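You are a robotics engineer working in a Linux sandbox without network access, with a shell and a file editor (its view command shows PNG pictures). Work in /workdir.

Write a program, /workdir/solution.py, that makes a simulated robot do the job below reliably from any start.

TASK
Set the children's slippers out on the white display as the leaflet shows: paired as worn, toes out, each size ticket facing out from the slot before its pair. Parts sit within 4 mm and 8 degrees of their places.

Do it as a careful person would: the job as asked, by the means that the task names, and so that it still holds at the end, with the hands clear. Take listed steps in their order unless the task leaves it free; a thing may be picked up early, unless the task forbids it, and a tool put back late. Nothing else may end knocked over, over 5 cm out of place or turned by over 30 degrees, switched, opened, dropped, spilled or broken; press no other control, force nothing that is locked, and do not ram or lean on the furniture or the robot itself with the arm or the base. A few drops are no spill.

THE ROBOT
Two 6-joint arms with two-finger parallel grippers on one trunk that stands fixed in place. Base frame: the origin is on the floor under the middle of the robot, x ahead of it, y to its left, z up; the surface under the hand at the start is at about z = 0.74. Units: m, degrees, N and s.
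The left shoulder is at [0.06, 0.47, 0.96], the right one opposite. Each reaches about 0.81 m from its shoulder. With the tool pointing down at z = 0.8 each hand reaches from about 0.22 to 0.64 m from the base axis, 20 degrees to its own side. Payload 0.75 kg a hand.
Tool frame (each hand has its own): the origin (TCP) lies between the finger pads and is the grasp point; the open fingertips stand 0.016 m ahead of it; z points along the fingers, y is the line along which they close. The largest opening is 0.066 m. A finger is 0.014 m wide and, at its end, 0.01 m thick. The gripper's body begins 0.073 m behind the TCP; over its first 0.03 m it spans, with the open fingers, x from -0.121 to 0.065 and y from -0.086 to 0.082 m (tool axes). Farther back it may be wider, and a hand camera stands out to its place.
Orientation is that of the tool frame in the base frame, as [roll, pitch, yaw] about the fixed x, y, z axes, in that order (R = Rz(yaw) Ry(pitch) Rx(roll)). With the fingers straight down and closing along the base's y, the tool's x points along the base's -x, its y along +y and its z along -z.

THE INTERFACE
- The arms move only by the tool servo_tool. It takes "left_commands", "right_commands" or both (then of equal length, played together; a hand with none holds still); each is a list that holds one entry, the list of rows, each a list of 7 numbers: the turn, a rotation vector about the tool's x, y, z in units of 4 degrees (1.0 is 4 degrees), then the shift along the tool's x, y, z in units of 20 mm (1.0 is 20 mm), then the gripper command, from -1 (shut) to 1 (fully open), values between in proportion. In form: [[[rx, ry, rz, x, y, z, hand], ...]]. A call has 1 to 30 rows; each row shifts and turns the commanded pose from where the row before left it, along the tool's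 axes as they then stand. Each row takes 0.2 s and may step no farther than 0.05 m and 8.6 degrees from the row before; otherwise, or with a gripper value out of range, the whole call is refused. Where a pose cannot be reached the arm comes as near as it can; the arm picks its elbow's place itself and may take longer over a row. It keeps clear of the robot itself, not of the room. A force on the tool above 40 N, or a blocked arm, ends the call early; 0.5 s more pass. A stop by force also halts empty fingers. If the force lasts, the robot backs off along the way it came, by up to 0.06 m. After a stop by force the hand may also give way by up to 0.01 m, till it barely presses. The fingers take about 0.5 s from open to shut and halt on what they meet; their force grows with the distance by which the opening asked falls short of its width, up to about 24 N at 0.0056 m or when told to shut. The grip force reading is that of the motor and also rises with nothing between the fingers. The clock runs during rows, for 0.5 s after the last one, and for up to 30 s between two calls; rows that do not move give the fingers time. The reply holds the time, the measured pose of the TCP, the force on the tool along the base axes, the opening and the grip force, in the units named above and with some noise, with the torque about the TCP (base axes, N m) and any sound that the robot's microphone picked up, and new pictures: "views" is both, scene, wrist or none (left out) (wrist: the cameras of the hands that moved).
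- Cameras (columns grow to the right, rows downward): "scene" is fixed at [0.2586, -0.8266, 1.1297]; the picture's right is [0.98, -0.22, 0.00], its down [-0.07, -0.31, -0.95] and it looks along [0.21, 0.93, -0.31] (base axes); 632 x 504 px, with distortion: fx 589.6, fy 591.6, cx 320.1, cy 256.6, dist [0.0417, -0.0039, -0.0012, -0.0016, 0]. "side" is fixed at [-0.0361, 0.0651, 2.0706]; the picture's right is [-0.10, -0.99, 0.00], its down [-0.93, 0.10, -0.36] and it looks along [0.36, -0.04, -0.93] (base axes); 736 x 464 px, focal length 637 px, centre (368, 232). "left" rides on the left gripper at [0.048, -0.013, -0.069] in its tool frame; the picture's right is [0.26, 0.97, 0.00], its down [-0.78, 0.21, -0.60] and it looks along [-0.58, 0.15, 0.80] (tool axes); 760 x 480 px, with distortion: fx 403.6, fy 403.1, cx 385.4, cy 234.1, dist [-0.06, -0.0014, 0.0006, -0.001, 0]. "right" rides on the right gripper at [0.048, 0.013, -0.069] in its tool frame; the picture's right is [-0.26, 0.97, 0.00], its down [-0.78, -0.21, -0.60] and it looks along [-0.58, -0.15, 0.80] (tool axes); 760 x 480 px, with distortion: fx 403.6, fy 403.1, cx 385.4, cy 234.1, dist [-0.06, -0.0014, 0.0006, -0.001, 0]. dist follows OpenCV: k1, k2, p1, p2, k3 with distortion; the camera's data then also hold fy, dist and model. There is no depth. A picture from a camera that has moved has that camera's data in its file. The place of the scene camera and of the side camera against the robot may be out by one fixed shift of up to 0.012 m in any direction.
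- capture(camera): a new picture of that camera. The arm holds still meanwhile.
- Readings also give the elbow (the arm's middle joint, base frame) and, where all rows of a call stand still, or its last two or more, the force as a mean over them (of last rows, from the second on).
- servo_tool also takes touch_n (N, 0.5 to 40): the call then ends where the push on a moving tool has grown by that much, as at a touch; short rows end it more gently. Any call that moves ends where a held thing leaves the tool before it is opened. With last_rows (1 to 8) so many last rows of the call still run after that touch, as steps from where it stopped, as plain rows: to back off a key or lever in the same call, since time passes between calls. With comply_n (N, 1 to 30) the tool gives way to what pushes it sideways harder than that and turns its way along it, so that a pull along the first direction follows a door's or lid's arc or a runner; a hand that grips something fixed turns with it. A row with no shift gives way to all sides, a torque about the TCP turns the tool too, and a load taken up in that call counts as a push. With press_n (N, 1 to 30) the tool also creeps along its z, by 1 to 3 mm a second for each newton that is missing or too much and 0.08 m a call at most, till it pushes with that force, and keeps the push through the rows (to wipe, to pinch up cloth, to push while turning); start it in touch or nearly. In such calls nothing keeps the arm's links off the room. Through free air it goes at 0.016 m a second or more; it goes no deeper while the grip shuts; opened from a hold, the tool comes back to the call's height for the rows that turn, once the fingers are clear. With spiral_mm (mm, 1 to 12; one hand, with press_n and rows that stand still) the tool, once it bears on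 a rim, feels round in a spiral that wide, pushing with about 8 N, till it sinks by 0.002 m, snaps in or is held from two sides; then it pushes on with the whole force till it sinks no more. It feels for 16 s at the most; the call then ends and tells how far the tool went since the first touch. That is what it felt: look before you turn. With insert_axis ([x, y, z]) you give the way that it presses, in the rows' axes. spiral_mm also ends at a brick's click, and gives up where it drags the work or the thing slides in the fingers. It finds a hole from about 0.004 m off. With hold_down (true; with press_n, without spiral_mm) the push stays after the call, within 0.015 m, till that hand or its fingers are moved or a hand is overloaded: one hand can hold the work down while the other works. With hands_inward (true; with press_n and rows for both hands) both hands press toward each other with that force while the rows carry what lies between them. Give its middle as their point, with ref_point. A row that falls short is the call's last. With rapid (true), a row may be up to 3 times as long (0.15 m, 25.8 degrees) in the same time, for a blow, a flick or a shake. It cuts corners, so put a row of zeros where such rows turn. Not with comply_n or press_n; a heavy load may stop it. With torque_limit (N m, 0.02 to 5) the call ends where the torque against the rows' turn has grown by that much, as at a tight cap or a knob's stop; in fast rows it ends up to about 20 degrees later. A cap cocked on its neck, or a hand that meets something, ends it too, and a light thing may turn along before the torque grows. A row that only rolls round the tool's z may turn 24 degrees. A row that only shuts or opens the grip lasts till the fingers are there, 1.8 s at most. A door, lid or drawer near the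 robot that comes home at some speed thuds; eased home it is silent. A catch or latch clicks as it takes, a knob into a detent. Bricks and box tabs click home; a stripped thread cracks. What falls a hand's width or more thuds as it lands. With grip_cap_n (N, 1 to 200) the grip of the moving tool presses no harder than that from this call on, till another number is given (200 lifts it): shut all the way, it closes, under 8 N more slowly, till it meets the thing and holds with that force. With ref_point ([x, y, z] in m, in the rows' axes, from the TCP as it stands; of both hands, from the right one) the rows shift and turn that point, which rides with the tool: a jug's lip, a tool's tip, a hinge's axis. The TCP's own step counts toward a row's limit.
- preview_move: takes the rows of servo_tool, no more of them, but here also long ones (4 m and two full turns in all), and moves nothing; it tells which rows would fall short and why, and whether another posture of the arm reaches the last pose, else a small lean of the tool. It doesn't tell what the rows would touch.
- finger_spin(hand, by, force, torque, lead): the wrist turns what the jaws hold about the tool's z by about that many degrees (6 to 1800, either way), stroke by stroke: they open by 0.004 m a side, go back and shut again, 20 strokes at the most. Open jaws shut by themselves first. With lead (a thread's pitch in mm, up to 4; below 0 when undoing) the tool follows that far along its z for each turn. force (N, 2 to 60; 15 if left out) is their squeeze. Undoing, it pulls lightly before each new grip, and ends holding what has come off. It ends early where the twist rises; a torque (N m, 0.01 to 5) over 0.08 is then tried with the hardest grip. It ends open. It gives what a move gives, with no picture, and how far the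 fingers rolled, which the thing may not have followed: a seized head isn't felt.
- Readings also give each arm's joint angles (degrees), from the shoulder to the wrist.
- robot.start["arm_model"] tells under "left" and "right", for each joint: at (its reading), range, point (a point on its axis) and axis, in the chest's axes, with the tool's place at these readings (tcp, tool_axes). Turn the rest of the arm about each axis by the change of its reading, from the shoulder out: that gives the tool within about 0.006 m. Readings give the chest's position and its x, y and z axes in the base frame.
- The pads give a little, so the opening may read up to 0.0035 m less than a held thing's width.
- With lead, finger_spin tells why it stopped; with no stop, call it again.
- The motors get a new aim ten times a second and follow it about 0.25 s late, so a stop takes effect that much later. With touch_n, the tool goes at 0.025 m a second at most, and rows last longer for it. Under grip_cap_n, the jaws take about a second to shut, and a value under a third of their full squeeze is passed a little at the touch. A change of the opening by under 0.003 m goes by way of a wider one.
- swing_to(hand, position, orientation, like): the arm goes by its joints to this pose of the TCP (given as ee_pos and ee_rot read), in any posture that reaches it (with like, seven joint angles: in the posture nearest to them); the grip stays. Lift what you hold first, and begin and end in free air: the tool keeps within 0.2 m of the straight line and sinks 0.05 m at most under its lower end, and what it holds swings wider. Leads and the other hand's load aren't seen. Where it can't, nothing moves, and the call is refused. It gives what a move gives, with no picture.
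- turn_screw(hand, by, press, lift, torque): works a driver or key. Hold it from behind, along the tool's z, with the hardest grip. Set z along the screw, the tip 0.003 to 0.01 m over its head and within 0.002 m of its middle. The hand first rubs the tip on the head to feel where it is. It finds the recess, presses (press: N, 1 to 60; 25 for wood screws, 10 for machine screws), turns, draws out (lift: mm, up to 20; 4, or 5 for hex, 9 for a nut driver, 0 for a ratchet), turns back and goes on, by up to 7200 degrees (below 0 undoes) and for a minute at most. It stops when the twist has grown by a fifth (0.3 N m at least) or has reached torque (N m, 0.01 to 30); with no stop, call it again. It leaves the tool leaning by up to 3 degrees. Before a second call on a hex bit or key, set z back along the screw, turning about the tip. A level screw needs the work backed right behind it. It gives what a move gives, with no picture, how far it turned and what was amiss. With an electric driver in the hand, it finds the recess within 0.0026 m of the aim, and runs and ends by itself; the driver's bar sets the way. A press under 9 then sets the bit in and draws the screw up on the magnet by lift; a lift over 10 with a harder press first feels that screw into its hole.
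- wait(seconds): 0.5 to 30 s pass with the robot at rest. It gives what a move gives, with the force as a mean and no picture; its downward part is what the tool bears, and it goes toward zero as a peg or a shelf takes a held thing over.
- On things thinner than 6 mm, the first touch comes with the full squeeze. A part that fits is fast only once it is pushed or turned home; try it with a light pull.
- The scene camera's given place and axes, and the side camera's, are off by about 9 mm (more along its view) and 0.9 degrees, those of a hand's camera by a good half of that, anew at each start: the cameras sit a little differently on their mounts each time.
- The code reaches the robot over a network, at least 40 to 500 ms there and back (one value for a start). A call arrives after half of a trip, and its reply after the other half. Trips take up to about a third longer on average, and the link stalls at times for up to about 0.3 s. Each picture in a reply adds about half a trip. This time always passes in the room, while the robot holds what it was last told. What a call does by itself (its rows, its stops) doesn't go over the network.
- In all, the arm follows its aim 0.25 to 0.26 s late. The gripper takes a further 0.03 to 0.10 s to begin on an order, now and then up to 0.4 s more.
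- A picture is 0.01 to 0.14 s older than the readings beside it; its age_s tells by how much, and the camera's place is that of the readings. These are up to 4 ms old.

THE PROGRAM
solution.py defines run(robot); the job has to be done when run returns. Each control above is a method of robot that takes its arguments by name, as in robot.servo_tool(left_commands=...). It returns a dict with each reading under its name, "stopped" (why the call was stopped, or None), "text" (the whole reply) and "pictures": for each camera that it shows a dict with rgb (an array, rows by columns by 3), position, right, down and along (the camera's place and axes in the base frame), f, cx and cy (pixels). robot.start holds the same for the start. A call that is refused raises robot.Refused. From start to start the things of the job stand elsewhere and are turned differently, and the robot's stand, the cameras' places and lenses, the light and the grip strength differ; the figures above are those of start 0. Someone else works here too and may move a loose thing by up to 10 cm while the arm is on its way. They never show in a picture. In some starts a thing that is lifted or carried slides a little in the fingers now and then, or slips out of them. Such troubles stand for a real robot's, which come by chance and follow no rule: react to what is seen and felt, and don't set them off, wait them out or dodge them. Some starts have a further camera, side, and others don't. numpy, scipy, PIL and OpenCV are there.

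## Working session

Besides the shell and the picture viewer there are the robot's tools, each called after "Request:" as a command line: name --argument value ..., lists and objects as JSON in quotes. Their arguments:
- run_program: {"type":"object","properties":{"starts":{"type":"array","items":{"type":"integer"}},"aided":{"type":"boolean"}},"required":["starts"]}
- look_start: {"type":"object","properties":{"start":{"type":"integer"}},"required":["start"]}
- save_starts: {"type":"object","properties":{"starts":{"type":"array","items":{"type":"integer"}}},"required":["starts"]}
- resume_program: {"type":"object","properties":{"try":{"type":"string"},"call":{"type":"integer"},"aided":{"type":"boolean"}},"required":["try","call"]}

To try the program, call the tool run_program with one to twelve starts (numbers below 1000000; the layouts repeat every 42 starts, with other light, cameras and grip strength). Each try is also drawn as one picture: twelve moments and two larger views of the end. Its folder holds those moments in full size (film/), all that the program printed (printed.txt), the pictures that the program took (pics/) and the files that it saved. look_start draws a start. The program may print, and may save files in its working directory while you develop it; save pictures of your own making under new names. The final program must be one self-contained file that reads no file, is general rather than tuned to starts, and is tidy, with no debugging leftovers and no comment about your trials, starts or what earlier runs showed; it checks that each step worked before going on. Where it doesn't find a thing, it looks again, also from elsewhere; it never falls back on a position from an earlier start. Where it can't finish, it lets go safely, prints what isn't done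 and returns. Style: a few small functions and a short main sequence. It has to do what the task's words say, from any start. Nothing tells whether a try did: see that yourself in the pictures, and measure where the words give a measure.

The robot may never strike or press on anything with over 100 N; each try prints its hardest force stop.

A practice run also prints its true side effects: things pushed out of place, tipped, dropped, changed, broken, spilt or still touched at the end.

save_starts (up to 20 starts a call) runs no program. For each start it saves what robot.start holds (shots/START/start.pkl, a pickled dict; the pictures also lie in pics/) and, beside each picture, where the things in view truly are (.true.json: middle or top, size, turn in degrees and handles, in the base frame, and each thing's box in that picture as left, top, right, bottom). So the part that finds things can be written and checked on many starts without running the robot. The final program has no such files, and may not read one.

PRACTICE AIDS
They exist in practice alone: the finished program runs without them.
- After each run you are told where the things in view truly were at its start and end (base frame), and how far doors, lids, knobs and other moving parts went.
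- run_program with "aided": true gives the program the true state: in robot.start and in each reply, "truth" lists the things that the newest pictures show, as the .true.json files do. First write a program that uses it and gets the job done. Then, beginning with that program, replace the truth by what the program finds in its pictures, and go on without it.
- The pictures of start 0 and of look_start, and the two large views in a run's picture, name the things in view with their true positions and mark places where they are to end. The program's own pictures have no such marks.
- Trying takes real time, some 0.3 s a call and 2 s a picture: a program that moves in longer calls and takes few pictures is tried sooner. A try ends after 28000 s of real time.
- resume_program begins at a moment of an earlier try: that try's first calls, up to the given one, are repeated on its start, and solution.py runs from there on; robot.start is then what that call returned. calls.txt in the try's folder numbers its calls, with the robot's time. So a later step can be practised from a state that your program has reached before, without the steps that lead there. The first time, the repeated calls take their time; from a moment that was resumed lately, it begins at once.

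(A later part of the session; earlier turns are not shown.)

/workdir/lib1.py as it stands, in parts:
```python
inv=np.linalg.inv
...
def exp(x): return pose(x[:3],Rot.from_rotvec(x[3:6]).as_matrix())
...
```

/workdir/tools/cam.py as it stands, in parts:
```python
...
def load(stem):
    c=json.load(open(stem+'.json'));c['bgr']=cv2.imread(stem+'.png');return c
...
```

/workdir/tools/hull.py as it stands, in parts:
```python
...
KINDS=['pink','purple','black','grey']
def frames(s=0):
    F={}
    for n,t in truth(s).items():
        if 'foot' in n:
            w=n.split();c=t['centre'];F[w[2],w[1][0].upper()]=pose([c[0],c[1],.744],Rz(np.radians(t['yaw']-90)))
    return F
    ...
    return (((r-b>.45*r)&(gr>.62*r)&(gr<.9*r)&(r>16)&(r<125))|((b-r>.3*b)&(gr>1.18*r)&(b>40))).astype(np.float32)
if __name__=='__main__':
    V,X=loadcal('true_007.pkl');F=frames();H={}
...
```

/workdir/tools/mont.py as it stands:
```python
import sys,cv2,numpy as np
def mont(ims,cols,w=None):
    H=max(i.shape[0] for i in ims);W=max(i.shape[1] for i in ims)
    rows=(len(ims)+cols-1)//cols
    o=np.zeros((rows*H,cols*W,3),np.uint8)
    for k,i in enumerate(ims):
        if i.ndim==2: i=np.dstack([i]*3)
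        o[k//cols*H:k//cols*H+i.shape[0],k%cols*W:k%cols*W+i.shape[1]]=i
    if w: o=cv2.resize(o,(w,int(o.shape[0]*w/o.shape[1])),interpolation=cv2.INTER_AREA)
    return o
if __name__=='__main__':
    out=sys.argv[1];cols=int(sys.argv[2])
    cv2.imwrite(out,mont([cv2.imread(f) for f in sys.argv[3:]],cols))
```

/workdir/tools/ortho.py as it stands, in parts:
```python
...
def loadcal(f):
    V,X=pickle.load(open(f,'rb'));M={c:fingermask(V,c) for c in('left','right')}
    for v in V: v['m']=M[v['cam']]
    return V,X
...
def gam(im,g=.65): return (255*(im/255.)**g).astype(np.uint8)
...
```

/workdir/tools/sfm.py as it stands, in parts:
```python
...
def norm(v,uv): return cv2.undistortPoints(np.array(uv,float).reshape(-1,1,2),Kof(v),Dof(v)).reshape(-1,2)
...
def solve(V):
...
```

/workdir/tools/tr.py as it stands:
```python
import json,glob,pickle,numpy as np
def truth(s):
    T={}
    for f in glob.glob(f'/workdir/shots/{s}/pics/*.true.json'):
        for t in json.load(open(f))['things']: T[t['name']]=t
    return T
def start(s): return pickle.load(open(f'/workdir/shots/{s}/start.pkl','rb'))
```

```bash
cd /workdir && cat > /tmp/a.py <<'E'
import sys;sys.path.insert(0,'/workdir/tools')
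from hull import *
H=pickle.load(open('hull.pkl','rb'));M=pickle.load(open('mvs.pkl','rb'));ims=[]
for k in KINDS:
    h=H[k,'R']&H[k,'L'][:,::-1]
    S=M[k,'R'][0].astype(np.float32)+M[k,'L'][0][:,:,::-1]
    top=cv2.resize(gam(M[k,'R'][1]).transpose(1,0,2)[::-1],(555,243))
    side=cv2.resize(np.clip(S[:,:,70:90].mean(2)[::-1]*200,0,255).astype(np.uint8),(555,192));side=np.dstack([side]*3)
    side[...,2]=np.maximum(side[...,2],cv2.resize(h.any(1).T[::-1][2:].astype(np.uint8)*70,(555,192)))
    cs=[]
    for x in(-60,-35,-5,25,55):
        a=cv2.resize(np.clip(S[:,(x+92)*2-3:(x+92)*2+4].mean(1)[::-1]*200,0,255).astype(np.uint8),(202,160));a=np.dstack([a]*3)
        a[...,2]=np.maximum(a[...,2],cv2.resize(h[x+92].T[::-1][2:].astype(np.uint8)*90,(202,160)));cs.append(a)
    row=np.zeros((410,1110,3),np.uint8);row[:243,:555]=top;row[:192,555:]=side;row[245:405,:1010]=np.hstack(cs);ims.append(row)
cv2.imwrite('v/a.png',np.vstack(ims))
E
python /tmp/a.py
```

```text
(no output)
```

View /workdir/v/a.png

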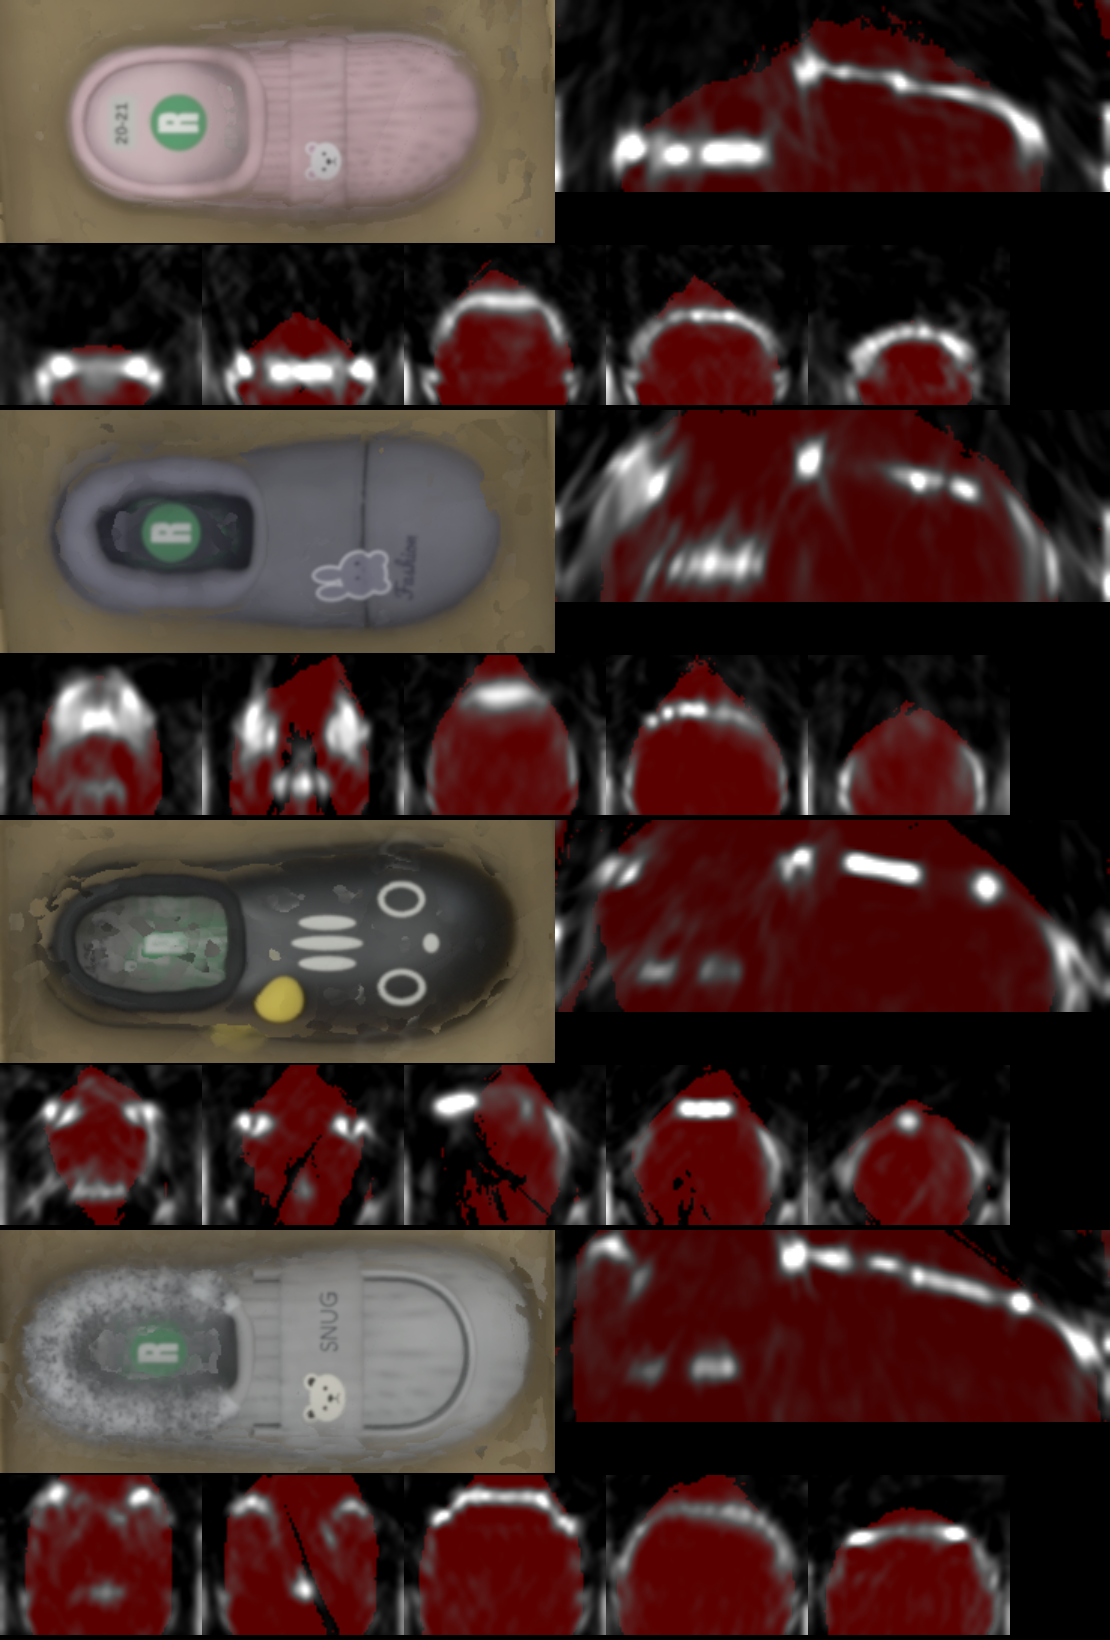

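```bash
cd /workdir && cat > /tmp/a.py <<'E'
import sys;sys.path.insert(0,'/workdir/tools')
from tr import *
from mont import mont
import cv2
ims=[]
for s in (1,7,18,24,27,36):
    t=truth(s);print(s,t.get('long carton tray',{}).get('centre'),[(n.split()[1][0]+n.split()[2],v['centre'],v['yaw'],v['tilt']) for n,v in sorted(t.items(),key=lambda e:-e[1]['centre'][1]) if 'foot' in n])
    ims.append(start(s)['pictures']['side']['rgb'][...,::-1])
cv2.imwrite('v/a.png',mont(ims,2))
E
python /tmp/a.py | tr -d "' "
```

```text
1[0.379,-0.037,0.753][(lblack,[0.369,0.302,0.77],96.0,0),(rpink,[0.394,0.205,0.765],-97.0,0),(rgrey,[0.375,0.109,0.773],90.0,0),(lpurple,[0.378,0.011,0.768],-84.0,0),(lpink,[0.381,-0.086,0.765],98.0,0),(rblack,[0.383,-0.183,0.769],-91.0,0),(rpurple,[0.386,-0.279,0.768],87.0,0),(lgrey,[0.389,-0.376,0.773],-86.0,0)]
7[0.428,0.06,0.753][(lblack,[0.419,0.391,0.77],88.0,0),(rpink,[0.431,0.302,0.765],-96.0,0),(rgrey,[0.43,0.206,0.773],87.0,0),(lpurple,[0.429,0.109,0.768],-87.0,0),(lpink,[0.428,0.011,0.765],95.0,0),(rblack,[0.427,-0.086,0.769],-94.0,0),(rpurple,[0.426,-0.182,0.768],84.0,0),(lgrey,[0.425,-0.279,0.773],-89.0,0)]
18[0.384,0.001,0.753][(lblack,[0.382,0.339,0.77],83.0,0),(rpink,[0.391,0.243,0.765],-97.0,0),(rgrey,[0.388,0.147,0.773],86.0,0),(lpurple,[0.385,0.05,0.768],-88.0,0),(lpink,[0.382,-0.047,0.765],94.0,0),(rblack,[0.379,-0.144,0.769],-95.0,0),(rpurple,[0.377,-0.241,0.768],83.0,0),(lgrey,[0.374,-0.338,0.773],-90.0,0)]
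24None[(lblack,[0.394,0.362,0.77],92.0,0),(rpink,[0.412,0.272,0.765],-97.0,0),(rgrey,[0.388,0.169,0.773],86.0,0),(lpurple,[0.385,0.072,0.768],-88.0,0),(lpink,[0.382,-0.026,0.765],94.0,0),(rblack,[0.379,-0.123,0.769],-95.0,0),(rpurple,[0.376,-0.219,0.768],83.0,0),(lgrey,[0.373,-0.316,0.773],-90.0,0)]
27None[(lblack,[0.416,0.344,0.77],94.0,0),(rpink,[0.398,0.248,0.765],100.0,0),(rgrey,[0.416,0.151,0.773],88.0,0),(lpurple,[0.416,0.054,0.768],-86.0,0),(lpink,[0.416,-0.044,0.765],96.0,0),(rblack,[0.416,-0.141,0.769],-93.0,0),(rpurple,[0.416,-0.237,0.768],85.0,0),(lgrey,[0.415,-0.334,0.773],-88.0,0)]
36None[(lblack,[0.444,0.346,0.77],92.0,0),(rpink,[0.441,0.249,0.765],-97.0,0),(rgrey,[0.438,0.152,0.773],86.0,0),(lpurple,[0.435,0.055,0.768],-88.0,0),(lpink,[0.452,-0.037,0.765],98.0,0),(rblack,[0.429,-0.139,0.769],-95.0,0),(rpurple,[0.426,-0.236,0.768],83.0,0),(lgrey,[0.423,-0.333,0.773],-90.0,0)]
```

View /workdir/v/a.png

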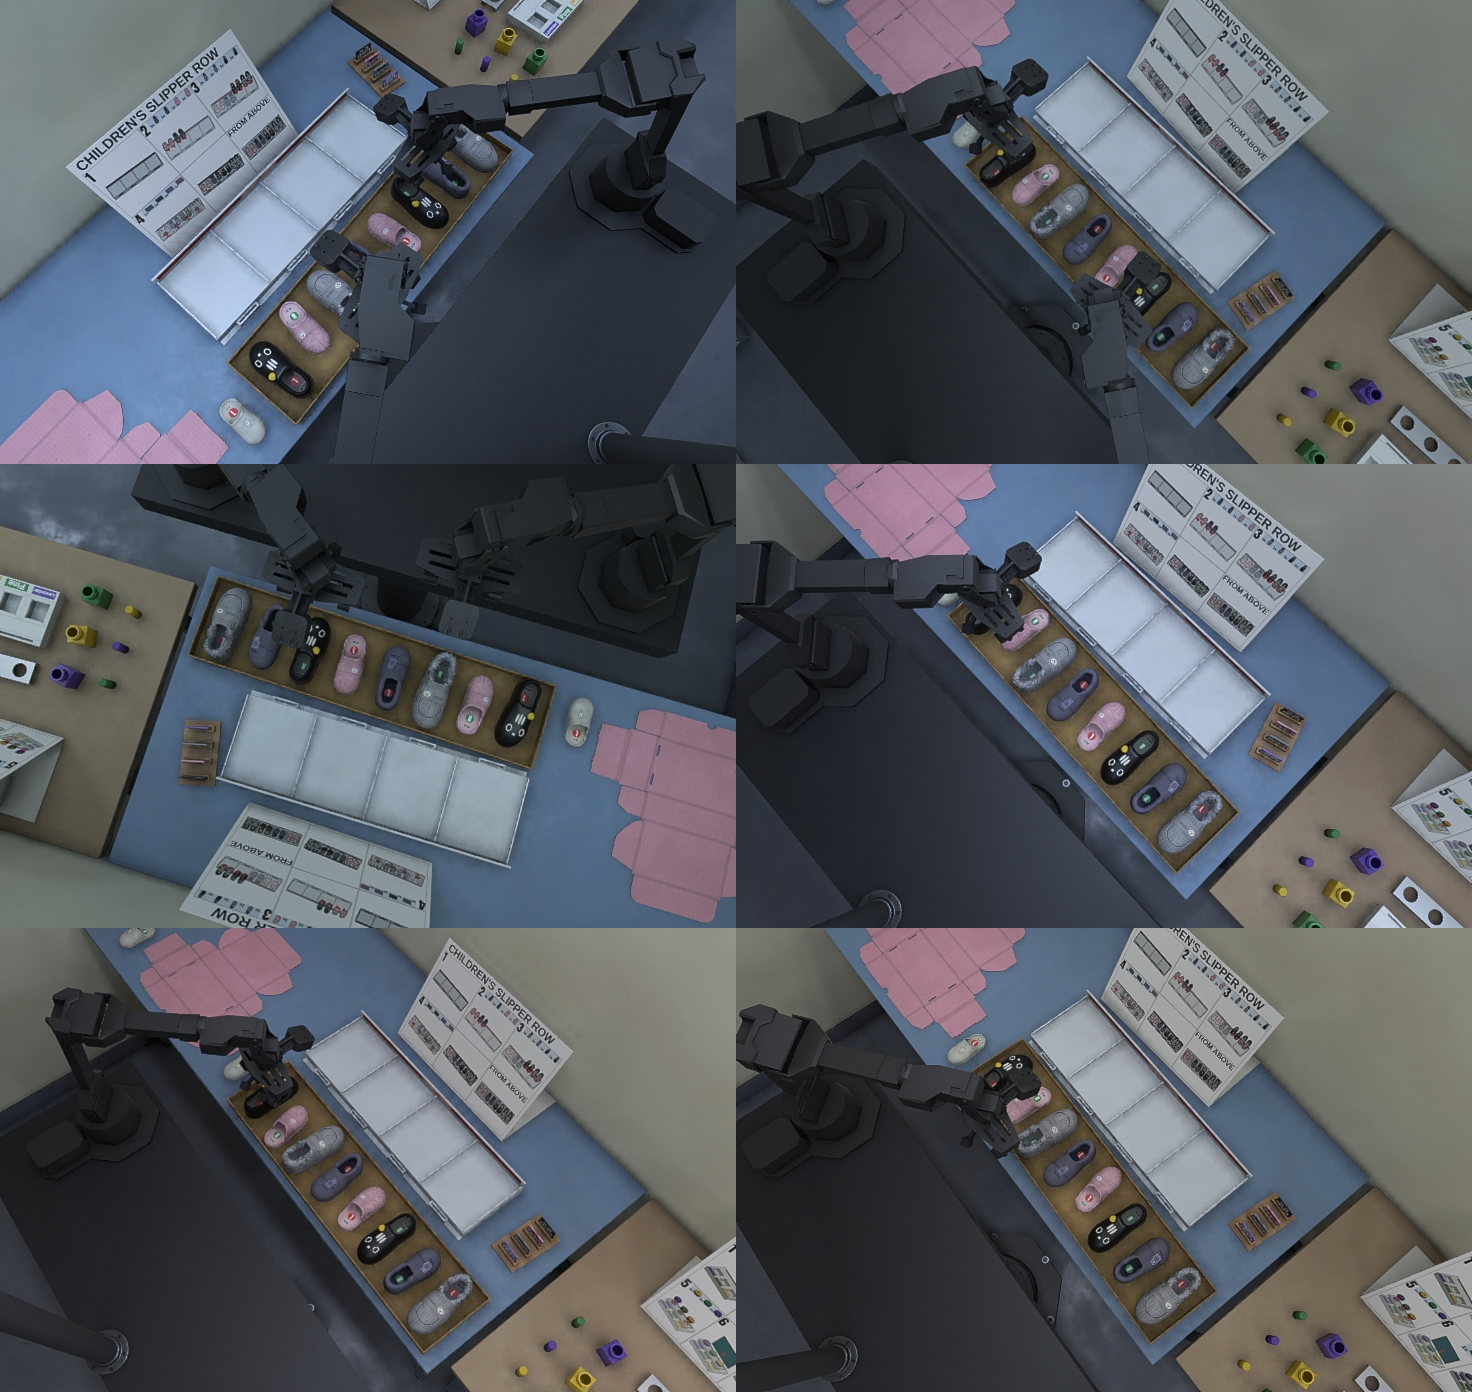

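```bash
mkdir -p /workdir/src && cd /workdir && cat > src/a_geometry.py <<'E'
"""Sets the children's slippers and their size tickets out on the display.

Lengths are in metres and angles in radians, save in the tables marked mm.
"""
import itertools
from collections import namedtuple

import cv2
import numpy as np
from numpy.linalg import inv, norm
from scipy.interpolate import PchipInterpolator
from scipy.spatial.transform import Rotation

MM, DEG = 1e-3, np.pi / 180
UP = np.array([0.0, 0.0, 1.0])
TABLE_Z = 0.74


class Trouble(Exception):
    """A step did not work out."""


# ---------------------------------------------------------------- geometry

def pose(place=(0, 0, 0), axes=np.eye(3)):
    matrix = np.eye(4)
    matrix[:3, :3], matrix[:3, 3] = axes, place
    return matrix


def turn(axis, angle):
    """Rotation about the x (0), y (1) or z (2) axis."""
    i, j = (axis + 1) % 3, (axis + 2) % 3
    matrix = np.eye(3)
    matrix[i, i] = matrix[j, j] = np.cos(angle)
    matrix[j, i], matrix[i, j] = np.sin(angle), -np.sin(angle)
    return matrix


def apply(frame, points):
    return np.asarray(points) @ frame[:3, :3].T + frame[:3, 3]


def unit(vectors):
    return vectors / (norm(vectors, axis=-1, keepdims=True) + 1e-12)


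def heading(frame):
    return np.arctan2(frame[1, 0], frame[0, 0])


def offset(start, end):
    """Shift and rotation vector, in base axes, that lead from one pose to another."""
    rotation = Rotation.from_matrix(end[:3, :3] @ start[:3, :3].T)
    return np.r_[end[:3, 3] - start[:3, 3], rotation.as_rotvec()]


def moved(frame, step):
    """The pose after a shift in base axes, and a rotation vector if one follows."""
    rotation = Rotation.from_rotvec(step[3:]).as_matrix() if len(step) > 3 else np.eye(3)
    return pose(frame[:3, 3] + step[:3], rotation @ frame[:3, :3])


def between(start, end, step=0.02, angle=6 * DEG):
    """Poses along the straight way, the start left out."""
    way = offset(start, end)
    count = int(max(norm(way[:3]) / step, norm(way[3:]) / angle)) + 1
    return [moved(start, way * (i + 1) / count) for i in range(count)]


def grid(*axes):
    return np.stack(np.meshgrid(*axes, indexing="ij"), -1).reshape(-1, len(axes))
E
cat > src/c_vision.py <<'E'


# ---------------------------------------------------------------- pictures

class View:
    """A hand camera's picture with the place it was taken from."""

    def __init__(self, picture, frame, fingers=()):
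        self.rgb, self.frame = np.asarray(picture["rgb"], np.uint8), frame
        self.lens = np.array([[picture["f"], 0, picture["cx"]],
                              [0, picture.get("fy", picture["f"]), picture["cy"]], [0, 0, 1.0]])
        self.dist = np.array(picture.get("dist", np.zeros(5)), float)
        self.shade = cv2.GaussianBlur(np.log(self.rgb.astype(np.float32) + 15), (0, 0), 0.8)
        self.free = np.zeros(self.rgb.shape[:2], np.uint8)
        self.free[3:-3, 3:-3] = 1
        for points in fingers:
            self.hide(points)

    @property
    def eye(self):
        return self.frame[:3, 3]

    def hide(self, points, margin=9):
        """Takes the outline round these points out of the picture."""
        pixels = self.project(points, limit=3.0)
        pixels = pixels[pixels[:, 0] > -9000].astype(np.int32)
        if len(pixels) > 2:
            hull = cv2.convexHull(pixels)
            cv2.fillConvexPoly(self.free, hull, 0)
            cv2.polylines(self.free, [hull], True, 0, 2 * margin)

    def project(self, points, limit=1.3):
        local = (points - self.eye) @ self.frame[:3, :3]
        x, y = np.moveaxis(local[..., :2] / np.maximum(local[..., 2:], 1e-6), -1, 0)
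        k1, k2, p1, p2, _ = self.dist
        square = np.minimum(x * x + y * y, 1.7)
        scale = 1 + k1 * square + k2 * square ** 2
        plane = np.stack([x * scale + 2 * p1 * x * y + p2 * (square + 2 * x * x),
                          y * scale + p1 * (square + 2 * y * y) + 2 * p2 * x * y], -1)
        pixels = plane * np.diag(self.lens)[:2] + self.lens[:2, 2]
        return np.where((np.hypot(x, y) < limit)[..., None], pixels, -9999).astype(np.float32)

    def sample(self, points):
        """Log colours at a table of points, and which of them are in sight."""
        pixels = self.project(points)
        return (cv2.remap(self.shade, pixels, None, cv2.INTER_LINEAR),
                cv2.remap(self.free, pixels, None, cv2.INTER_NEAREST) > 0)

    def slopes(self, pixels):
        return cv2.undistortPoints(np.reshape(pixels, (-1, 1, 2)).astype(float), self.lens, self.dist)[:, 0]

    def rays(self, pixels):
        slopes = self.slopes(pixels)
        return unit(np.c_[slopes, np.ones(len(slopes))] @ self.frame[:3, :3].T)


def find_edges(view, points, normals, reach):
    """How far along its normal an edge lies from each point, and how sure that is."""
    pixel = norm(points - view.eye, axis=1) / view.lens[0, 0]
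    span = np.maximum(reach, 2.5 * pixel)[:, None]
    steps = np.linspace(-1, 1, 31) * span
    shade, seen = view.sample(points[:, None] + steps[..., None] * normals[:, None])
    slope = norm(np.gradient(shade, axis=1), axis=2) * pixel[:, None] / (span / 15)
    peaks = (slope[:, 1:-1] >= slope[:, :-2]) & (slope[:, 1:-1] > slope[:, 2:])
    rated = peaks * np.minimum(slope[:, 1:-1], 0.3) * np.exp(-np.linspace(-1.2, 1.2, 29) ** 2)
    rows, best = np.arange(len(points)), rated.argmax(1) + 1
    before, peak, after = (slope[rows, best + i] for i in (-1, 0, 1))
    fraction = np.clip((after - before) / (4 * peak - 2 * before - 2 * after + 1e-9), -0.5, 0.5)
    sure = np.clip(peak / 0.08 - 0.25, 0, 1) * peaks.any(1)
    return steps[rows, best] + fraction * span[:, 0] / 15, sure, seen.all(1), pixel


class Loft:
    """A smooth body, given as rings of points; its edges are its outline as seen."""

    def __init__(self, rings):
        self.points = rings
        around = np.roll(rings, -1, 1) - np.roll(rings, 1, 1)
        self.normals = unit(np.cross(around, np.gradient(rings, axis=0)))

    def edges(self, eye):
        facing = np.sum(unit(eye - self.points) * self.normals, -1)
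        both, found = np.dstack([self.points, self.normals, facing]), []
        for one, other in ((both[1:], both[:-1]), (both, np.roll(both, 1, 1))):
            crossing = one[..., 6] * other[..., 6] < 0
            one, other = one[crossing], other[crossing]
            found.append(one + (other - one) * one[:, 6:] / (one[:, 6:] - other[:, 6:]))
        found = np.vstack(found)
        return found[:, :3], unit(found[:, 3:6])
E
cat > tools/shape.py <<'E'
import sys,pickle;sys.path.insert(0,'/workdir/tools')
exec(open('/workdir/src/a_geometry.py').read());exec(open('/workdir/src/c_vision.py').read())
from hull import frames,KINDS,loadcal,gam,mont
TB=np.array([-1,-.7,-.35,0,.35,.7,1]);TH=np.array([-1,-.75,-.4,-.24,-.12,.15,.5,.8,1])
def rings(p,side,n=45,m=28):
    L,z0,p1,p2,c=p[:5];b=p[5:12];g=p[12:21]
    t=-np.cos(np.linspace(.03,np.pi-.03,n))[:,None];phi=np.linspace(0,2*np.pi,m,endpoint=False)+np.pi/m
    e=2/np.interp(t,[-.3,0],[p1,p2]);s=np.sin(phi);e=np.where(s>0,e,.45)
    a=(1-t*t)**.42*PchipInterpolator(TB,b)(t);h=z0+(1-t*t)**.3*(PchipInterpolator(TH,g)(t)-z0)
    y=a*np.sign(np.cos(phi))*np.abs(np.cos(phi))**e+side*c*(t-.3)*np.abs(t-.3)*(t>.3);z=z0+np.where(s>0,h-z0,-z0)*np.abs(s)**e
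    return np.dstack([t*L/2+0*y,y,z])*MM
P0={'pink':[139,9,3,2.5,0, 26,27,26,27,30,32,31, 18,18,22,32,41,38,33,32,30],
 'purple':[150,9,3.2,2.5,0, 29,29,28,30,33,35,34, 52,50,44,44,47,43,39,38,36],
 'black':[161,12,3,2.5,0, 30,30,29,31,35,37,36, 55,51,45,46,50,47,44,43,40],
 'grey':[172,12,5,2.7,0, 36,35,31,33,37,38,37, 75,65,54,55,57,53,46,44,42]}
def load():
    V,X=loadcal('/workdir/true_007.pkl');out=[]
    for v in V:
        w=View(v,v['Tb']);w.free&=v['m'].astype(np.uint8);out.append(w)
    return out
def occluded(P,eye,others):
    """rough test against the tray rim and the other slippers' boxes"""
    d=eye-P;top=P+d*((.767-P[:,2])/d[:,2])[:,None]
    bad=(P[:,2]<.767)&((abs(top[:,0]-.3875)>.091)|(abs(top[:,1])>.393))
    for T,p in others:
        for s in np.arange(.01,.1,.008):
            Q=apply(inv(T),P+unit(d)*s)/MM;t=Q[:,0]/(p[0]/2);ok=abs(t)<1;t=t.clip(-.999,.999)
            bad|=ok&((abs(Q[:,1])/((1-t*t)**.42*np.interp(t,TB,p[5:12])+2))**2.7+(np.maximum(Q[:,2]-9,0)/((1-t*t)**.3*np.interp(t,TH,p[12:21])-6))**2.7<1)
    return bad
if __name__=='__main__':
    V=load();F=frames();P={k:np.array(v,float) for k,v in P0.items()};ims=[]
    for k in KINDS:
        F0={f:F[k,f].copy() for f in 'RL'}
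        for reach in (4,3,2.5,2,1.5,1.5,1.2,1.2):
            A=[];B=[];W=[]
            for j,(f,side) in enumerate((('R',1),('L',-1))):
                T=F[k,f];R=rings(P[k],side);lo=Loft(R);D=np.stack([(rings(P[k]+.05*e,side)-R)/.05 for e in np.eye(21)],-1).reshape(-1,3,21)
                others=[(F[kk],P[kk[0]]) for kk in F if kk!=(k,f) and norm(F[kk][:3,3]-T[:3,3])<.12]
                for v in V:
                    d=T[:3,3]-v.eye
                    if norm(d)>.36 or d@v.frame[:3,2]<.6*norm(d): continue
                    p,n=lo.edges(apply(inv(T),v.eye));pw,nw=apply(T,p),n@T[:3,:3].T
                    s,sure,seen,px=find_edges(v,pw,nw,reach*MM);w=sure*seen*~occluded(pw,v.eye,others);ok=w>0
                    if ok.sum()<10: continue
                    p,n,s,w,px=p[ok],n[ok],s[ok],w[ok],px[ok];idx=((p[:,None]-R.reshape(-1,3))**2).sum(2).argmin(1)
                    J=np.zeros((len(p),27));J[:,:21]=np.einsum('ni,nik->nk',n,D[idx])/MM;J[:,21+3*j:24+3*j]=np.c_[n[:,:2],np.cross(p,n)[:,2]*DEG/MM]
                    A.append(J);B.append(s/MM);W.append(w/(1+(s/(.5*reach*MM))**2))
            A,B,W=np.vstack(A),np.concatenate(B),np.concatenate(W)/100
            cur=np.r_[P[k]-P0[k],*[np.r_[(inv(F0[f])@F[k,f])[:2,3]/MM,heading(inv(F0[f])@F[k,f])/DEG] for f in 'RL']]
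            pw=1/np.r_[1,3,.7,.5,2,[3]*7,[4]*9,[.25]*6]**2
            x=np.linalg.solve(A.T@(A*W[:,None])+np.diag(pw),A.T@(W*B)-pw*cur)*1.3;P[k]+=x[:21]
            for j,f in enumerate('RL'): F[k,f]=F[k,f]@pose([*x[21+3*j:23+3*j]*MM,0],turn(2,x[23+3*j]*DEG))
        R=rings(P[k],1)/MM;print(k,len(B),'mad %.2f'%np.median(abs(B)),P[k].round(1).tolist(),cur[21:].round(1),np.ptp(R,axis=(0,1)).round(1))
    pickle.dump((P,F),open('/workdir/shape.pkl','wb'))
E
time python tools/shape.py
```

```text
pink 7120 mad 0.37 [139.0, 9.9, 3.1, 2.7, 1.4, 26.4, 27.3, 26.2, 26.8, 30.5, 33.5, 30.8, 19.1, 17.9, 22.2, 32.4, 41.9, 38.8, 33.9, 33.5, 29.0] [-0.1  0.   0.  -0.  -0.  -0. ] [138.9  57.6  41.5]
purple 6298 mad 0.30 [149.8, 7.0, 3.0, 2.7, 1.5, 29.4, 30.6, 28.0, 29.2, 33.5, 37.7, 34.1, 51.4, 48.3, 43.5, 43.8, 47.4, 42.9, 39.9, 39.1, 35.3] [-0. -0.  0. -0.  0. -0.] [149.7  63.4  46.8]
black 6451 mad 0.32 [160.8, 9.9, 3.1, 2.3, 1.4, 30.4, 32.4, 28.3, 30.1, 34.6, 39.4, 36.2, 55.7, 51.4, 45.0, 46.4, 50.3, 47.0, 43.8, 42.5, 39.3] [ 0.   0.   0.  -0.  -0.  -0.1] [160.8  65.8  49.8]
grey 6297 mad 0.33 [171.9, 12.5, 5.1, 2.7, 0.8, 36.5, 36.1, 30.2, 32.0, 36.7, 39.8, 37.3, 75.2, 66.3, 54.8, 55.3, 56.4, 53.4, 46.0, 44.4, 42.0] [ 0. -0.  0.  0.  0. -0.] [171.8  69.4  56. ]
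real	0m52.092s
user	0m47.421s
sys	0m2.029s
```

```bash
cd /workdir
cat > /tmp/a.py <<'E'
import sys;sys.path.insert(0,'/workdir/tools')
from shape import *
V=load();P,F=pickle.load(open('shape.pkl','rb'));ims=[]
sel=[v for v in V if v.frame[2,2]<-.9 and v.eye[0]<.47][:40:10][:2]+[v for v in V if -.8<v.frame[2,2]<-.6 and v.eye[0]<.3][:2]
for v in sel:
    im=gam(v.rgb[...,::-1]).copy()
    for (k,f),T in F.items():
        p,n=Loft(rings(P[k],1 if f=='R' else -1)).edges(apply(inv(T),v.eye))
        for u in v.project(apply(T,p)): cv2.circle(im,tuple(int(x) for x in np.round(u)),0,(0,255,255),-1)
    ims.append(im)
cv2.imwrite('v/a.png',mont(ims,2))
E
python /tmp/a.py
```

```text
(no output)
```

View /workdir/v/a.png

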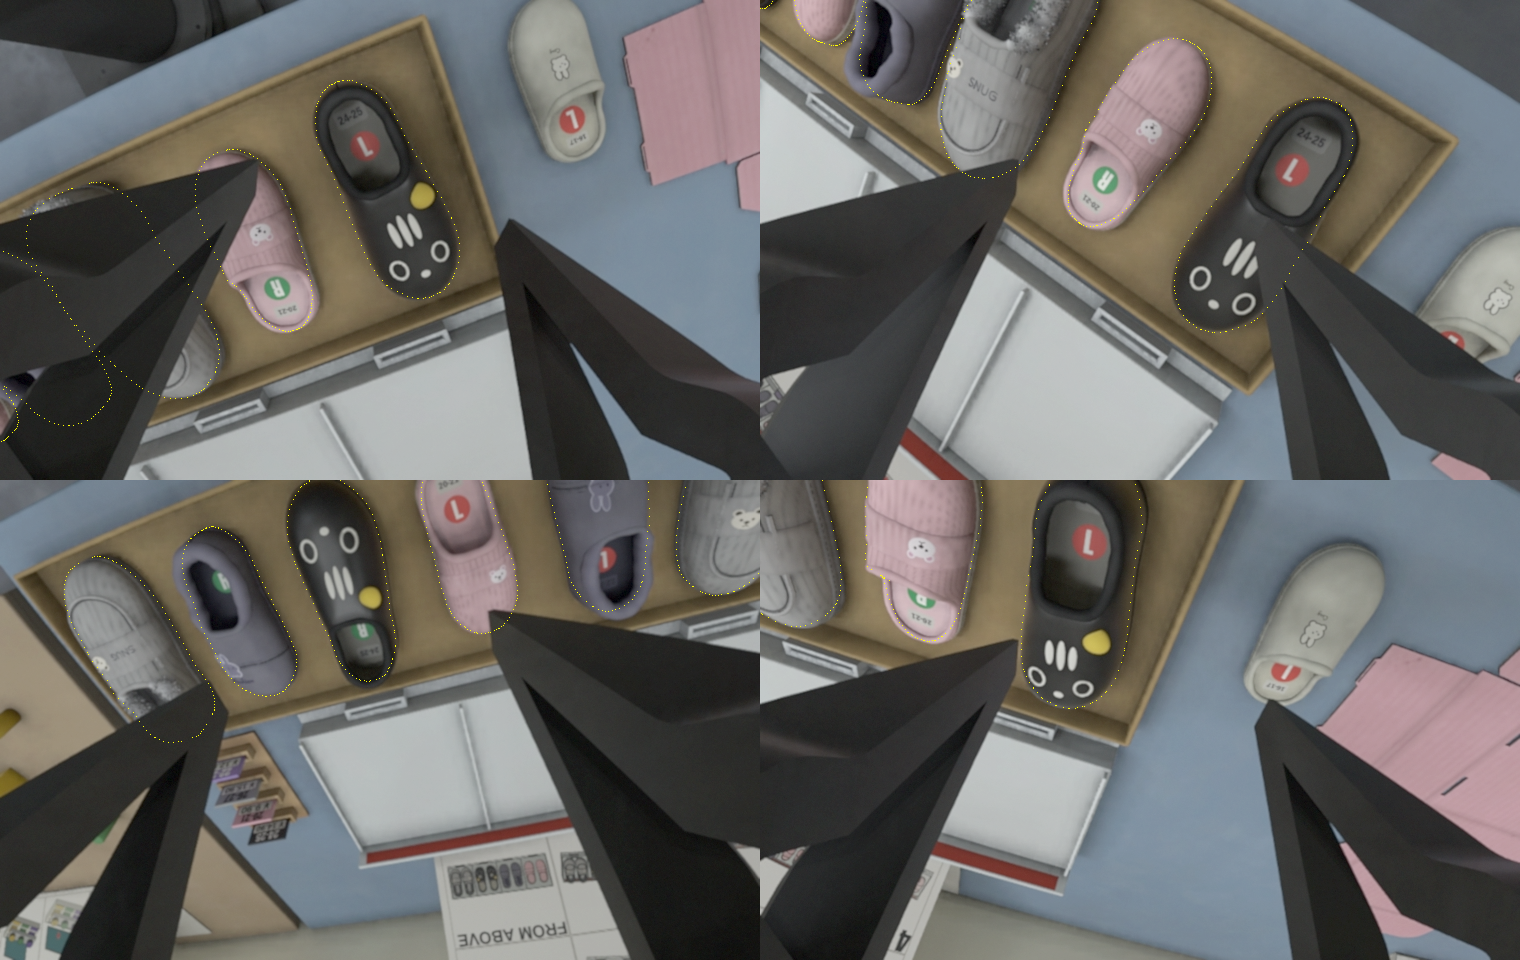

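```bash
cd /workdir && cat > src/b_arm.py <<'E'


# ---------------------------------------------------------------- the arms

SIDES = {"left": 1, "right": -1}
UPPER_ARM, FOREARM, HAND = np.array([0.06, 0.0, 0.3]), 0.3, 0.2
JOINT_LOW = np.array([-120, -60, 24, -115, 12, -170]) * DEG
JOINT_HIGH = np.array([120, 68.5, 150, 115, 122, 170]) * DEG
FULL_OPENING, FINGERTIP = 0.066, 0.016
POINTING_DOWN = np.diag([-1.0, 1.0, -1.0])


def finger_half_width(z):
    return 0.005 + 0.31 * (FINGERTIP - z)


def finger_points(opening):
    """Points on each of the two fingers, in the tool frame."""
    z, across, out = grid(np.r_[16:-20:-4, -22:-60:-8] * MM, np.linspace(-1, 1, 5), [0, 1]).T
    y = opening / 2 + out * (0.002 + 0.38 * (FINGERTIP - z)) * (1 - 0.5 * np.abs(across))
    return [np.c_[across * finger_half_width(z), side * y, z] for side in (1, -1)]


BODY = np.vstack([grid(np.linspace(-28, 28, 5), np.linspace(-82, 82, 13), [-74, -108]),
                  grid(np.linspace(32, 68, 4), np.linspace(-30, 30, 6), [-62, -88]),
                  grid(np.linspace(-121, -60, 5), np.linspace(-35, 35, 6), [-90, -140])]) * MM


def gripper_points(opening):
    return np.vstack(finger_points(opening) + [BODY])


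class Arm:
    """One arm. Poses are true ones: the calibrated error of its readings is taken out."""

    def __init__(self, robot, side):
        self.robot, self.side, self.reply = robot, side, robot.start
        self.shoulder = np.array([0.06, 0.47 * SIDES[side], 0.96])
        self.errors = np.zeros(12)  # of the six joint readings, then of the camera's mount
        self.aim, self.lead, self.opening = self.reading(), np.zeros(6), FULL_OPENING

    def forward(self, q):
        waist = turn(2, q[0])
        forearm = waist @ turn(1, q[1] + q[2])
        axes = forearm @ turn(2, q[3]) @ turn(1, q[4]) @ turn(2, q[5])
        wrist = self.shoulder + waist @ turn(1, q[1]) @ UPPER_ARM + FOREARM * forearm[:, 2]
        return pose(wrist + HAND * axes[:, 2], axes)

    def inverse(self, tool):
        """Joint angles for a pose; where it is out of reach, the elbow comes out straight."""
        wrist = tool[:3, 3] - HAND * tool[:3, 2] - self.shoulder
        upper, kink = norm(UPPER_ARM), np.arctan2(UPPER_ARM[0], UPPER_ARM[2])
        bend = np.arccos(np.clip((wrist @ wrist - upper ** 2 - FOREARM ** 2) / (2 * upper * FOREARM), -1, 1))
        waist = np.arctan2(wrist[1], wrist[0])
        lift = (np.arctan2(norm(wrist[:2]), wrist[2])
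                - np.arctan2(FOREARM * np.sin(bend), upper + FOREARM * np.cos(bend)))
        rest = (turn(2, waist) @ turn(1, lift + bend)).T @ tool[:3, :3]
        return np.array([waist, lift - kink, bend + kink, np.arctan2(rest[1, 2], rest[0, 2]),
                         np.arccos(np.clip(rest[2, 2], -1, 1)), np.arctan2(rest[2, 1], -rest[2, 0])])

    def reaches(self, tool):
        q = self.inverse(tool) - self.errors[:6]
        return bool(np.all(q > JOINT_LOW) and np.all(q < JOINT_HIGH))

    def sweep(self, start, end):
        """Poses along the way that turns all joints evenly, the start left out."""
        first, last = self.inverse(start), self.inverse(end)
        count = int(np.abs(last - first).max() / (3.5 * DEG)) + 1
        return [self.forward(q) for q in np.linspace(first, last, count + 1)[1:]]

    def read(self, name):
        return self.reply[f"{self.side}_{name}"]

    def reading(self):
        return pose(self.read("ee_pos"), Rotation.from_euler("xyz", self.read("ee_rot"), degrees=True).as_matrix())

    def joints(self):
        signs = np.where([1, 0, 0, 1, 0, 1], -SIDES[self.side], 1)
        return np.delete(self.read("joint angles"), 2) * DEG * signs

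    def correction(self, q, errors):
        return self.forward(q + errors[:6]) @ inv(self.forward(q))

    @property
    def tool(self):
        return self.correction(self.joints(), self.errors) @ self.reading()

    def camera(self, q, given, errors):
        """The true pose of the hand camera, from the one that came with its picture."""
        return self.correction(q, errors) @ given @ moved(np.eye(4), errors[6:])

    def follow(self, tools, rest=0, **options):
        """Moves through these poses. Tells whether it got through without a stop."""
        rows, grip = [], self.opening / FULL_OPENING * 2 - 1
        for tool in tools:
            q = self.inverse(tool)
            goal = moved(inv(self.correction(q - self.errors[:6], self.errors)) @ tool, self.lead)
            for aim in between(self.aim, goal, 0.04, 8 * DEG):
                step = offset(np.eye(4), inv(self.aim) @ aim)
                rows.append([*(step[3:] / (4 * DEG)).tolist(), *(step[:3] / 0.02).tolist(), grip])
                self.aim = aim
        rows += [[0.0] * 6 + [grip]] * rest
        for first in range(0, len(rows), 30):
            self.reply = self.robot.servo_tool(**{f"{self.side}_commands": [rows[first:first + 30]]}, **options)
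            if self.reply["stopped"]:
                self.aim, self.lead = self.reading(), np.zeros(6)
                return False
        return True

    def go(self, tools, **options):
        if not self.follow(tools, **options):
            raise Trouble(f"the {self.side} arm was stopped: {self.reply['stopped']}")

    def settle(self, tool, within=(1.5, 1.0, 1.5), tries=5):
        """Leads the soft joints on till the tool is this many mm from the pose."""
        for _ in range(tries):
            error = offset(self.tool, tool)
            if np.all(np.abs(error[:3]) < np.array(within) * MM) and norm(error[3:]) < 1.2 * DEG:
                return True
            self.lead = np.clip(self.lead + error * [1, 1, 1, 0.8, 0.8, 0.8], -LEAD_LIMIT, LEAD_LIMIT)
            self.go([tool])
        return bool(np.all(np.abs(offset(self.tool, tool)[:3]) < np.array(within) * MM))

    def grip(self, opening, **options):
        self.opening = float(np.clip(opening, 0, FULL_OPENING))
        self.follow([], rest=2, **options)
        return self.read("grip_width")

    def picture(self):
        picture = self.robot.capture(camera=self.side)["pictures"][self.side]
        left, _, right = np.linalg.svd(np.c_[picture["right"], picture["down"], picture["along"]])
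        return picture, pose(picture["position"], left @ right)


LEAD_LIMIT = np.r_[0.012, 0.012, 0.025, np.full(3, 4 * DEG)]
E
cat > src/d_things.py <<'E'


# ---------------------------------------------------------------- the things

# Shape of a right slipper in mm, toe along x: length, sole height, squareness of the
# section at heel and vamp, then half widths and heights at the stations below.
Kind = namedtuple("Kind", "length sole square widths heights")
WIDTH_STATIONS = [-1, -0.7, -0.35, 0, 0.35, 0.7, 1]
HEIGHT_STATIONS = [-1, -0.75, -0.4, -0.24, -0.12, 0.15, 0.5, 0.8, 1]
KINDS = {
    "pink": Kind(139, 10, (3.1, 2.7), (26.4, 27.3, 26.2, 26.8, 30.5, 33.5, 30.8),
                 (19, 18, 22.2, 32.4, 41.9, 38.8, 33.9, 33.5, 29)),
    "purple": Kind(150, 7, (3.0, 2.7), (29.4, 30.6, 28.0, 29.2, 33.5, 37.7, 34.1),
                   (51.4, 48.3, 43.5, 43.8, 47.4, 42.9, 39.9, 39.1, 35.3)),
    "black": Kind(161, 10, (3.1, 2.3), (30.4, 32.4, 28.3, 30.1, 34.6, 39.4, 36.2),
                  (55.7, 51.4, 45, 46.4, 50.3, 47, 43.8, 42.5, 39.3)),
    "grey": Kind(172, 12.5, (5.1, 2.7), (36.5, 36.1, 30.2, 32.0, 36.7, 39.8, 37.3),
                 (75.2, 66.3, 54.8, 55.3, 56.4, 53.4, 46, 44.4, 42)),
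}
FEET = {"right": 1, "left": -1}


def slipper_rings(kind, foot, stations=45, around=28):
    along = -np.cos(np.linspace(0.03, np.pi - 0.03, stations))[:, None]
    angle = (np.arange(around) + 0.5) * 2 * np.pi / around
    cos, sin = np.cos(angle), np.sin(angle)
    power = np.where(sin > 0, 2 / np.interp(along, [-0.3, 0], kind.square), 0.45)
    width = (1 - along ** 2) ** 0.42 * PchipInterpolator(WIDTH_STATIONS, kind.widths)(along)
    dome = (1 - along ** 2) ** 0.3 * (PchipInterpolator(HEIGHT_STATIONS, kind.heights)(along) - kind.sole)
    y = width * np.sign(cos) * np.abs(cos) ** power + FEET[foot] * 1.4 * np.maximum(along - 0.3, 0) ** 2
    z = kind.sole + np.where(sin > 0, dome, -kind.sole) * np.abs(sin) ** power
    return np.dstack([np.broadcast_to(along * kind.length / 2, y.shape), y, z]) * MM


def hold_on(skin, along, pitch, lean, widest=0.0575):
    """The deepest hold across a slipper that the jaws span, camera on the toe side."""
    axes = turn(0, lean) @ turn(2, np.pi) @ turn(1, -pitch) @ POINTING_DOWN
    for height in np.arange(0.022, 0.062, 0.001):
        hold = pose([along, 0, height], axes)
        x, y, z = apply(inv(hold), skin).T
        y = y[(z < FINGERTIP + 0.001) & (np.abs(x) < finger_half_width(z) + 0.002)]
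        hold = hold @ pose([0, (y.max() + y.min()) / 2, 0])
        if np.ptp(y) < widest and apply(hold, gripper_points(FULL_OPENING))[:, 2].min() > 0.007:
            return hold, np.ptp(y)
    return None, 0.0
E
cat > /tmp/a.py <<'E'
for f in('a_geometry','b_arm','c_vision','d_things'): exec(open(f'/workdir/src/{f}.py').read())
for k,kind in KINDS.items():
    skin=slipper_rings(kind,'right',90,60).reshape(-1,3)
    print(k)
    for x in (-25,-15,0,15,30,45):
        o=[]
        for p,l in((0,0),(20,0),(35,0),(42,0),(35,15),(35,25)):
            h,w=hold_on(skin,x*MM,p*DEG,l*DEG);b=apply(h,BODY);d=norm(b[:,None]-skin[::3],axis=2).min()
            o.append('z%2.0f y%4.1f w%2.0f c%2.0f'%(h[2,3]/MM,h[1,3]/MM,w/MM,d/MM))
        print('%4d'%x,' | '.join(o))
E
python /tmp/a.py
```

```text
pink
 -25 z24 y 0.0 w51 c46 | z24 y 0.0 w51 c32 | z23 y 0.0 w51 c12 | z23 y 0.0 w52 c 3 | z32 y-4.8 w49 c19 | z37 y-17.6 w30 c27
 -15 z24 y 0.0 w53 c48 | z24 y 0.0 w53 c35 | z23 y 0.0 w53 c18 | z23 y 0.0 w53 c10 | z32 y-3.9 w52 c24 | z37 y-9.6 w49 c28
   0 z24 y 0.0 w55 c52 | z24 y 0.0 w55 c40 | z23 y 0.0 w55 c26 | z23 y 0.0 w55 c20 | z32 y-4.1 w53 c33 | z36 y-8.4 w53 c36
  15 z28 y 0.0 w57 c59 | z24 y 0.0 w57 c45 | z23 y 0.0 w57 c35 | z23 y 0.0 w57 c30 | z32 y-5.1 w57 c41 | z36 y-9.9 w53 c46
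  30 z30 y 0.0 w57 c63 | z31 y 0.0 w57 c57 | z30 y 0.0 w57 c49 | z30 y 0.0 w57 c45 | z32 y-4.8 w56 c50 | z36 y-12.6 w49 c55
  45 z24 y 0.1 w56 c59 | z24 y 0.0 w57 c59 | z23 y 0.0 w57 c54 | z23 y 0.0 w57 c52 | z32 y-5.5 w54 c60 | z36 y-15.3 w42 c65
purple
 -25 z24 y 0.0 w55 c41 | z24 y 0.0 w55 c27 | z23 y 0.0 w55 c 8 | z23 y 0.0 w56 c 2 | z32 y-3.8 w55 c14 | z36 y-8.5 w53 c18
 -15 z24 y 0.0 w57 c43 | z24 y 0.0 w57 c30 | z23 y 0.0 w57 c13 | z23 y 0.0 w57 c 6 | z32 y-3.8 w57 c19 | z36 y-8.2 w56 c23
   0 z38 y 0.0 w57 c60 | z35 y 0.0 w57 c46 | z33 y 0.0 w57 c29 | z32 y 0.0 w57 c22 | z37 y-4.9 w57 c32 | z41 y-9.4 w56 c35
  15 z43 y 0.0 w57 c68 | z42 y 0.0 w57 c57 | z41 y 0.0 w57 c45 | z39 y-0.0 w57 c37 | z40 y-6.2 w57 c44 | z40 y-10.8 w56 c44
  30 z43 y 0.0 w56 c70 | z43 y 0.0 w56 c63 | z43 y 0.0 w56 c55 | z43 y 0.0 w56 c50 | z40 y-7.1 w57 c52 | z39 y-12.8 w54 c52
  45 z41 y 0.1 w56 c71 | z40 y 0.1 w57 c67 | z42 y 0.1 w56 c63 | z41 y 0.0 w56 c59 | z40 y-8.1 w55 c61 | z36 y-12.5 w56 c60
black
 -25 z24 y 0.0 w56 c38 | z24 y 0.0 w56 c23 | z23 y 0.0 w57 c 3 | z25 y 0.0 w57 c 1 | z32 y-3.1 w56 c10 | z36 y-7.5 w55 c14
 -15 z37 y 0.0 w57 c52 | z32 y 0.0 w57 c33 | z31 y 0.0 w57 c14 | z31 y 0.0 w57 c 5 | z35 y-4.1 w57 c17 | z37 y-7.7 w57 c19
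   0 z43 y 0.0 w57 c61 | z41 y 0.0 w57 c47 | z41 y 0.0 w57 c31 | z39 y 0.0 w57 c22 | z41 y-5.8 w57 c31 | z42 y-9.8 w57 c32
  15 z46 y 0.0 w56 c67 | z47 y 0.0 w55 c57 | z43 y-0.0 w57 c41 | z42 y-0.0 w57 c34 | z43 y-6.8 w57 c41 | z42 y-11.4 w57 c41
  30 z45 y 0.0 w57 c69 | z45 y 0.0 w56 c61 | z45 y 0.0 w56 c51 | z45 y 0.0 w56 c46 | z45 y-9.1 w56 c51 | z42 y-13.0 w56 c50
  45 z43 y 0.0 w57 c70 | z43 y 0.0 w57 c65 | z43 y 0.0 w57 c58 | z43 y 0.0 w57 c54 | z43 y-9.0 w56 c58 | z40 y-14.0 w54 c58
grey
 -25 z57 y 0.0 w57 c64 | z55 y 0.0 w57 c49 | z52 y 0.0 w57 c26 | z50 y 0.0 w57 c13 | z52 y-4.6 w57 c24 | z52 y-9.7 w57 c24
 -15 z59 y 0.0 w57 c67 | z59 y 0.0 w57 c56 | z57 y 0.0 w57 c33 | z56 y 0.0 w57 c22 | z57 y-6.2 w57 c33 | z54 y-9.9 w57 c29
   0 z56 y 0.0 w57 c68 | z56 y 0.0 w56 c57 | z57 y 0.0 w56 c40 | z57 y 0.0 w56 c30 | z56 y-6.5 w57 c38 | z55 y-11.5 w57 c37
  15 z56 y 0.0 w57 c72 | z56 y 0.0 w56 c62 | z57 y-0.0 w55 c48 | z56 y-0.0 w55 c39 | z55 y-8.2 w57 c46 | z53 y-13.5 w56 c45
  30 z56 y 0.0 w54 c74 | z56 y 0.0 w54 c68 | z56 y 0.0 w54 c55 | z55 y 0.0 w57 c48 | z52 y-9.4 w57 c53 | z50 y-14.9 w55 c52
  45 z50 y 0.0 w57 c70 | z51 y 0.0 w57 c68 | z50 y 0.0 w57 c59 | z50 y 0.0 w57 c54 | z49 y-9.3 w56 c58 | z45 y-13.9 w57 c56
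```

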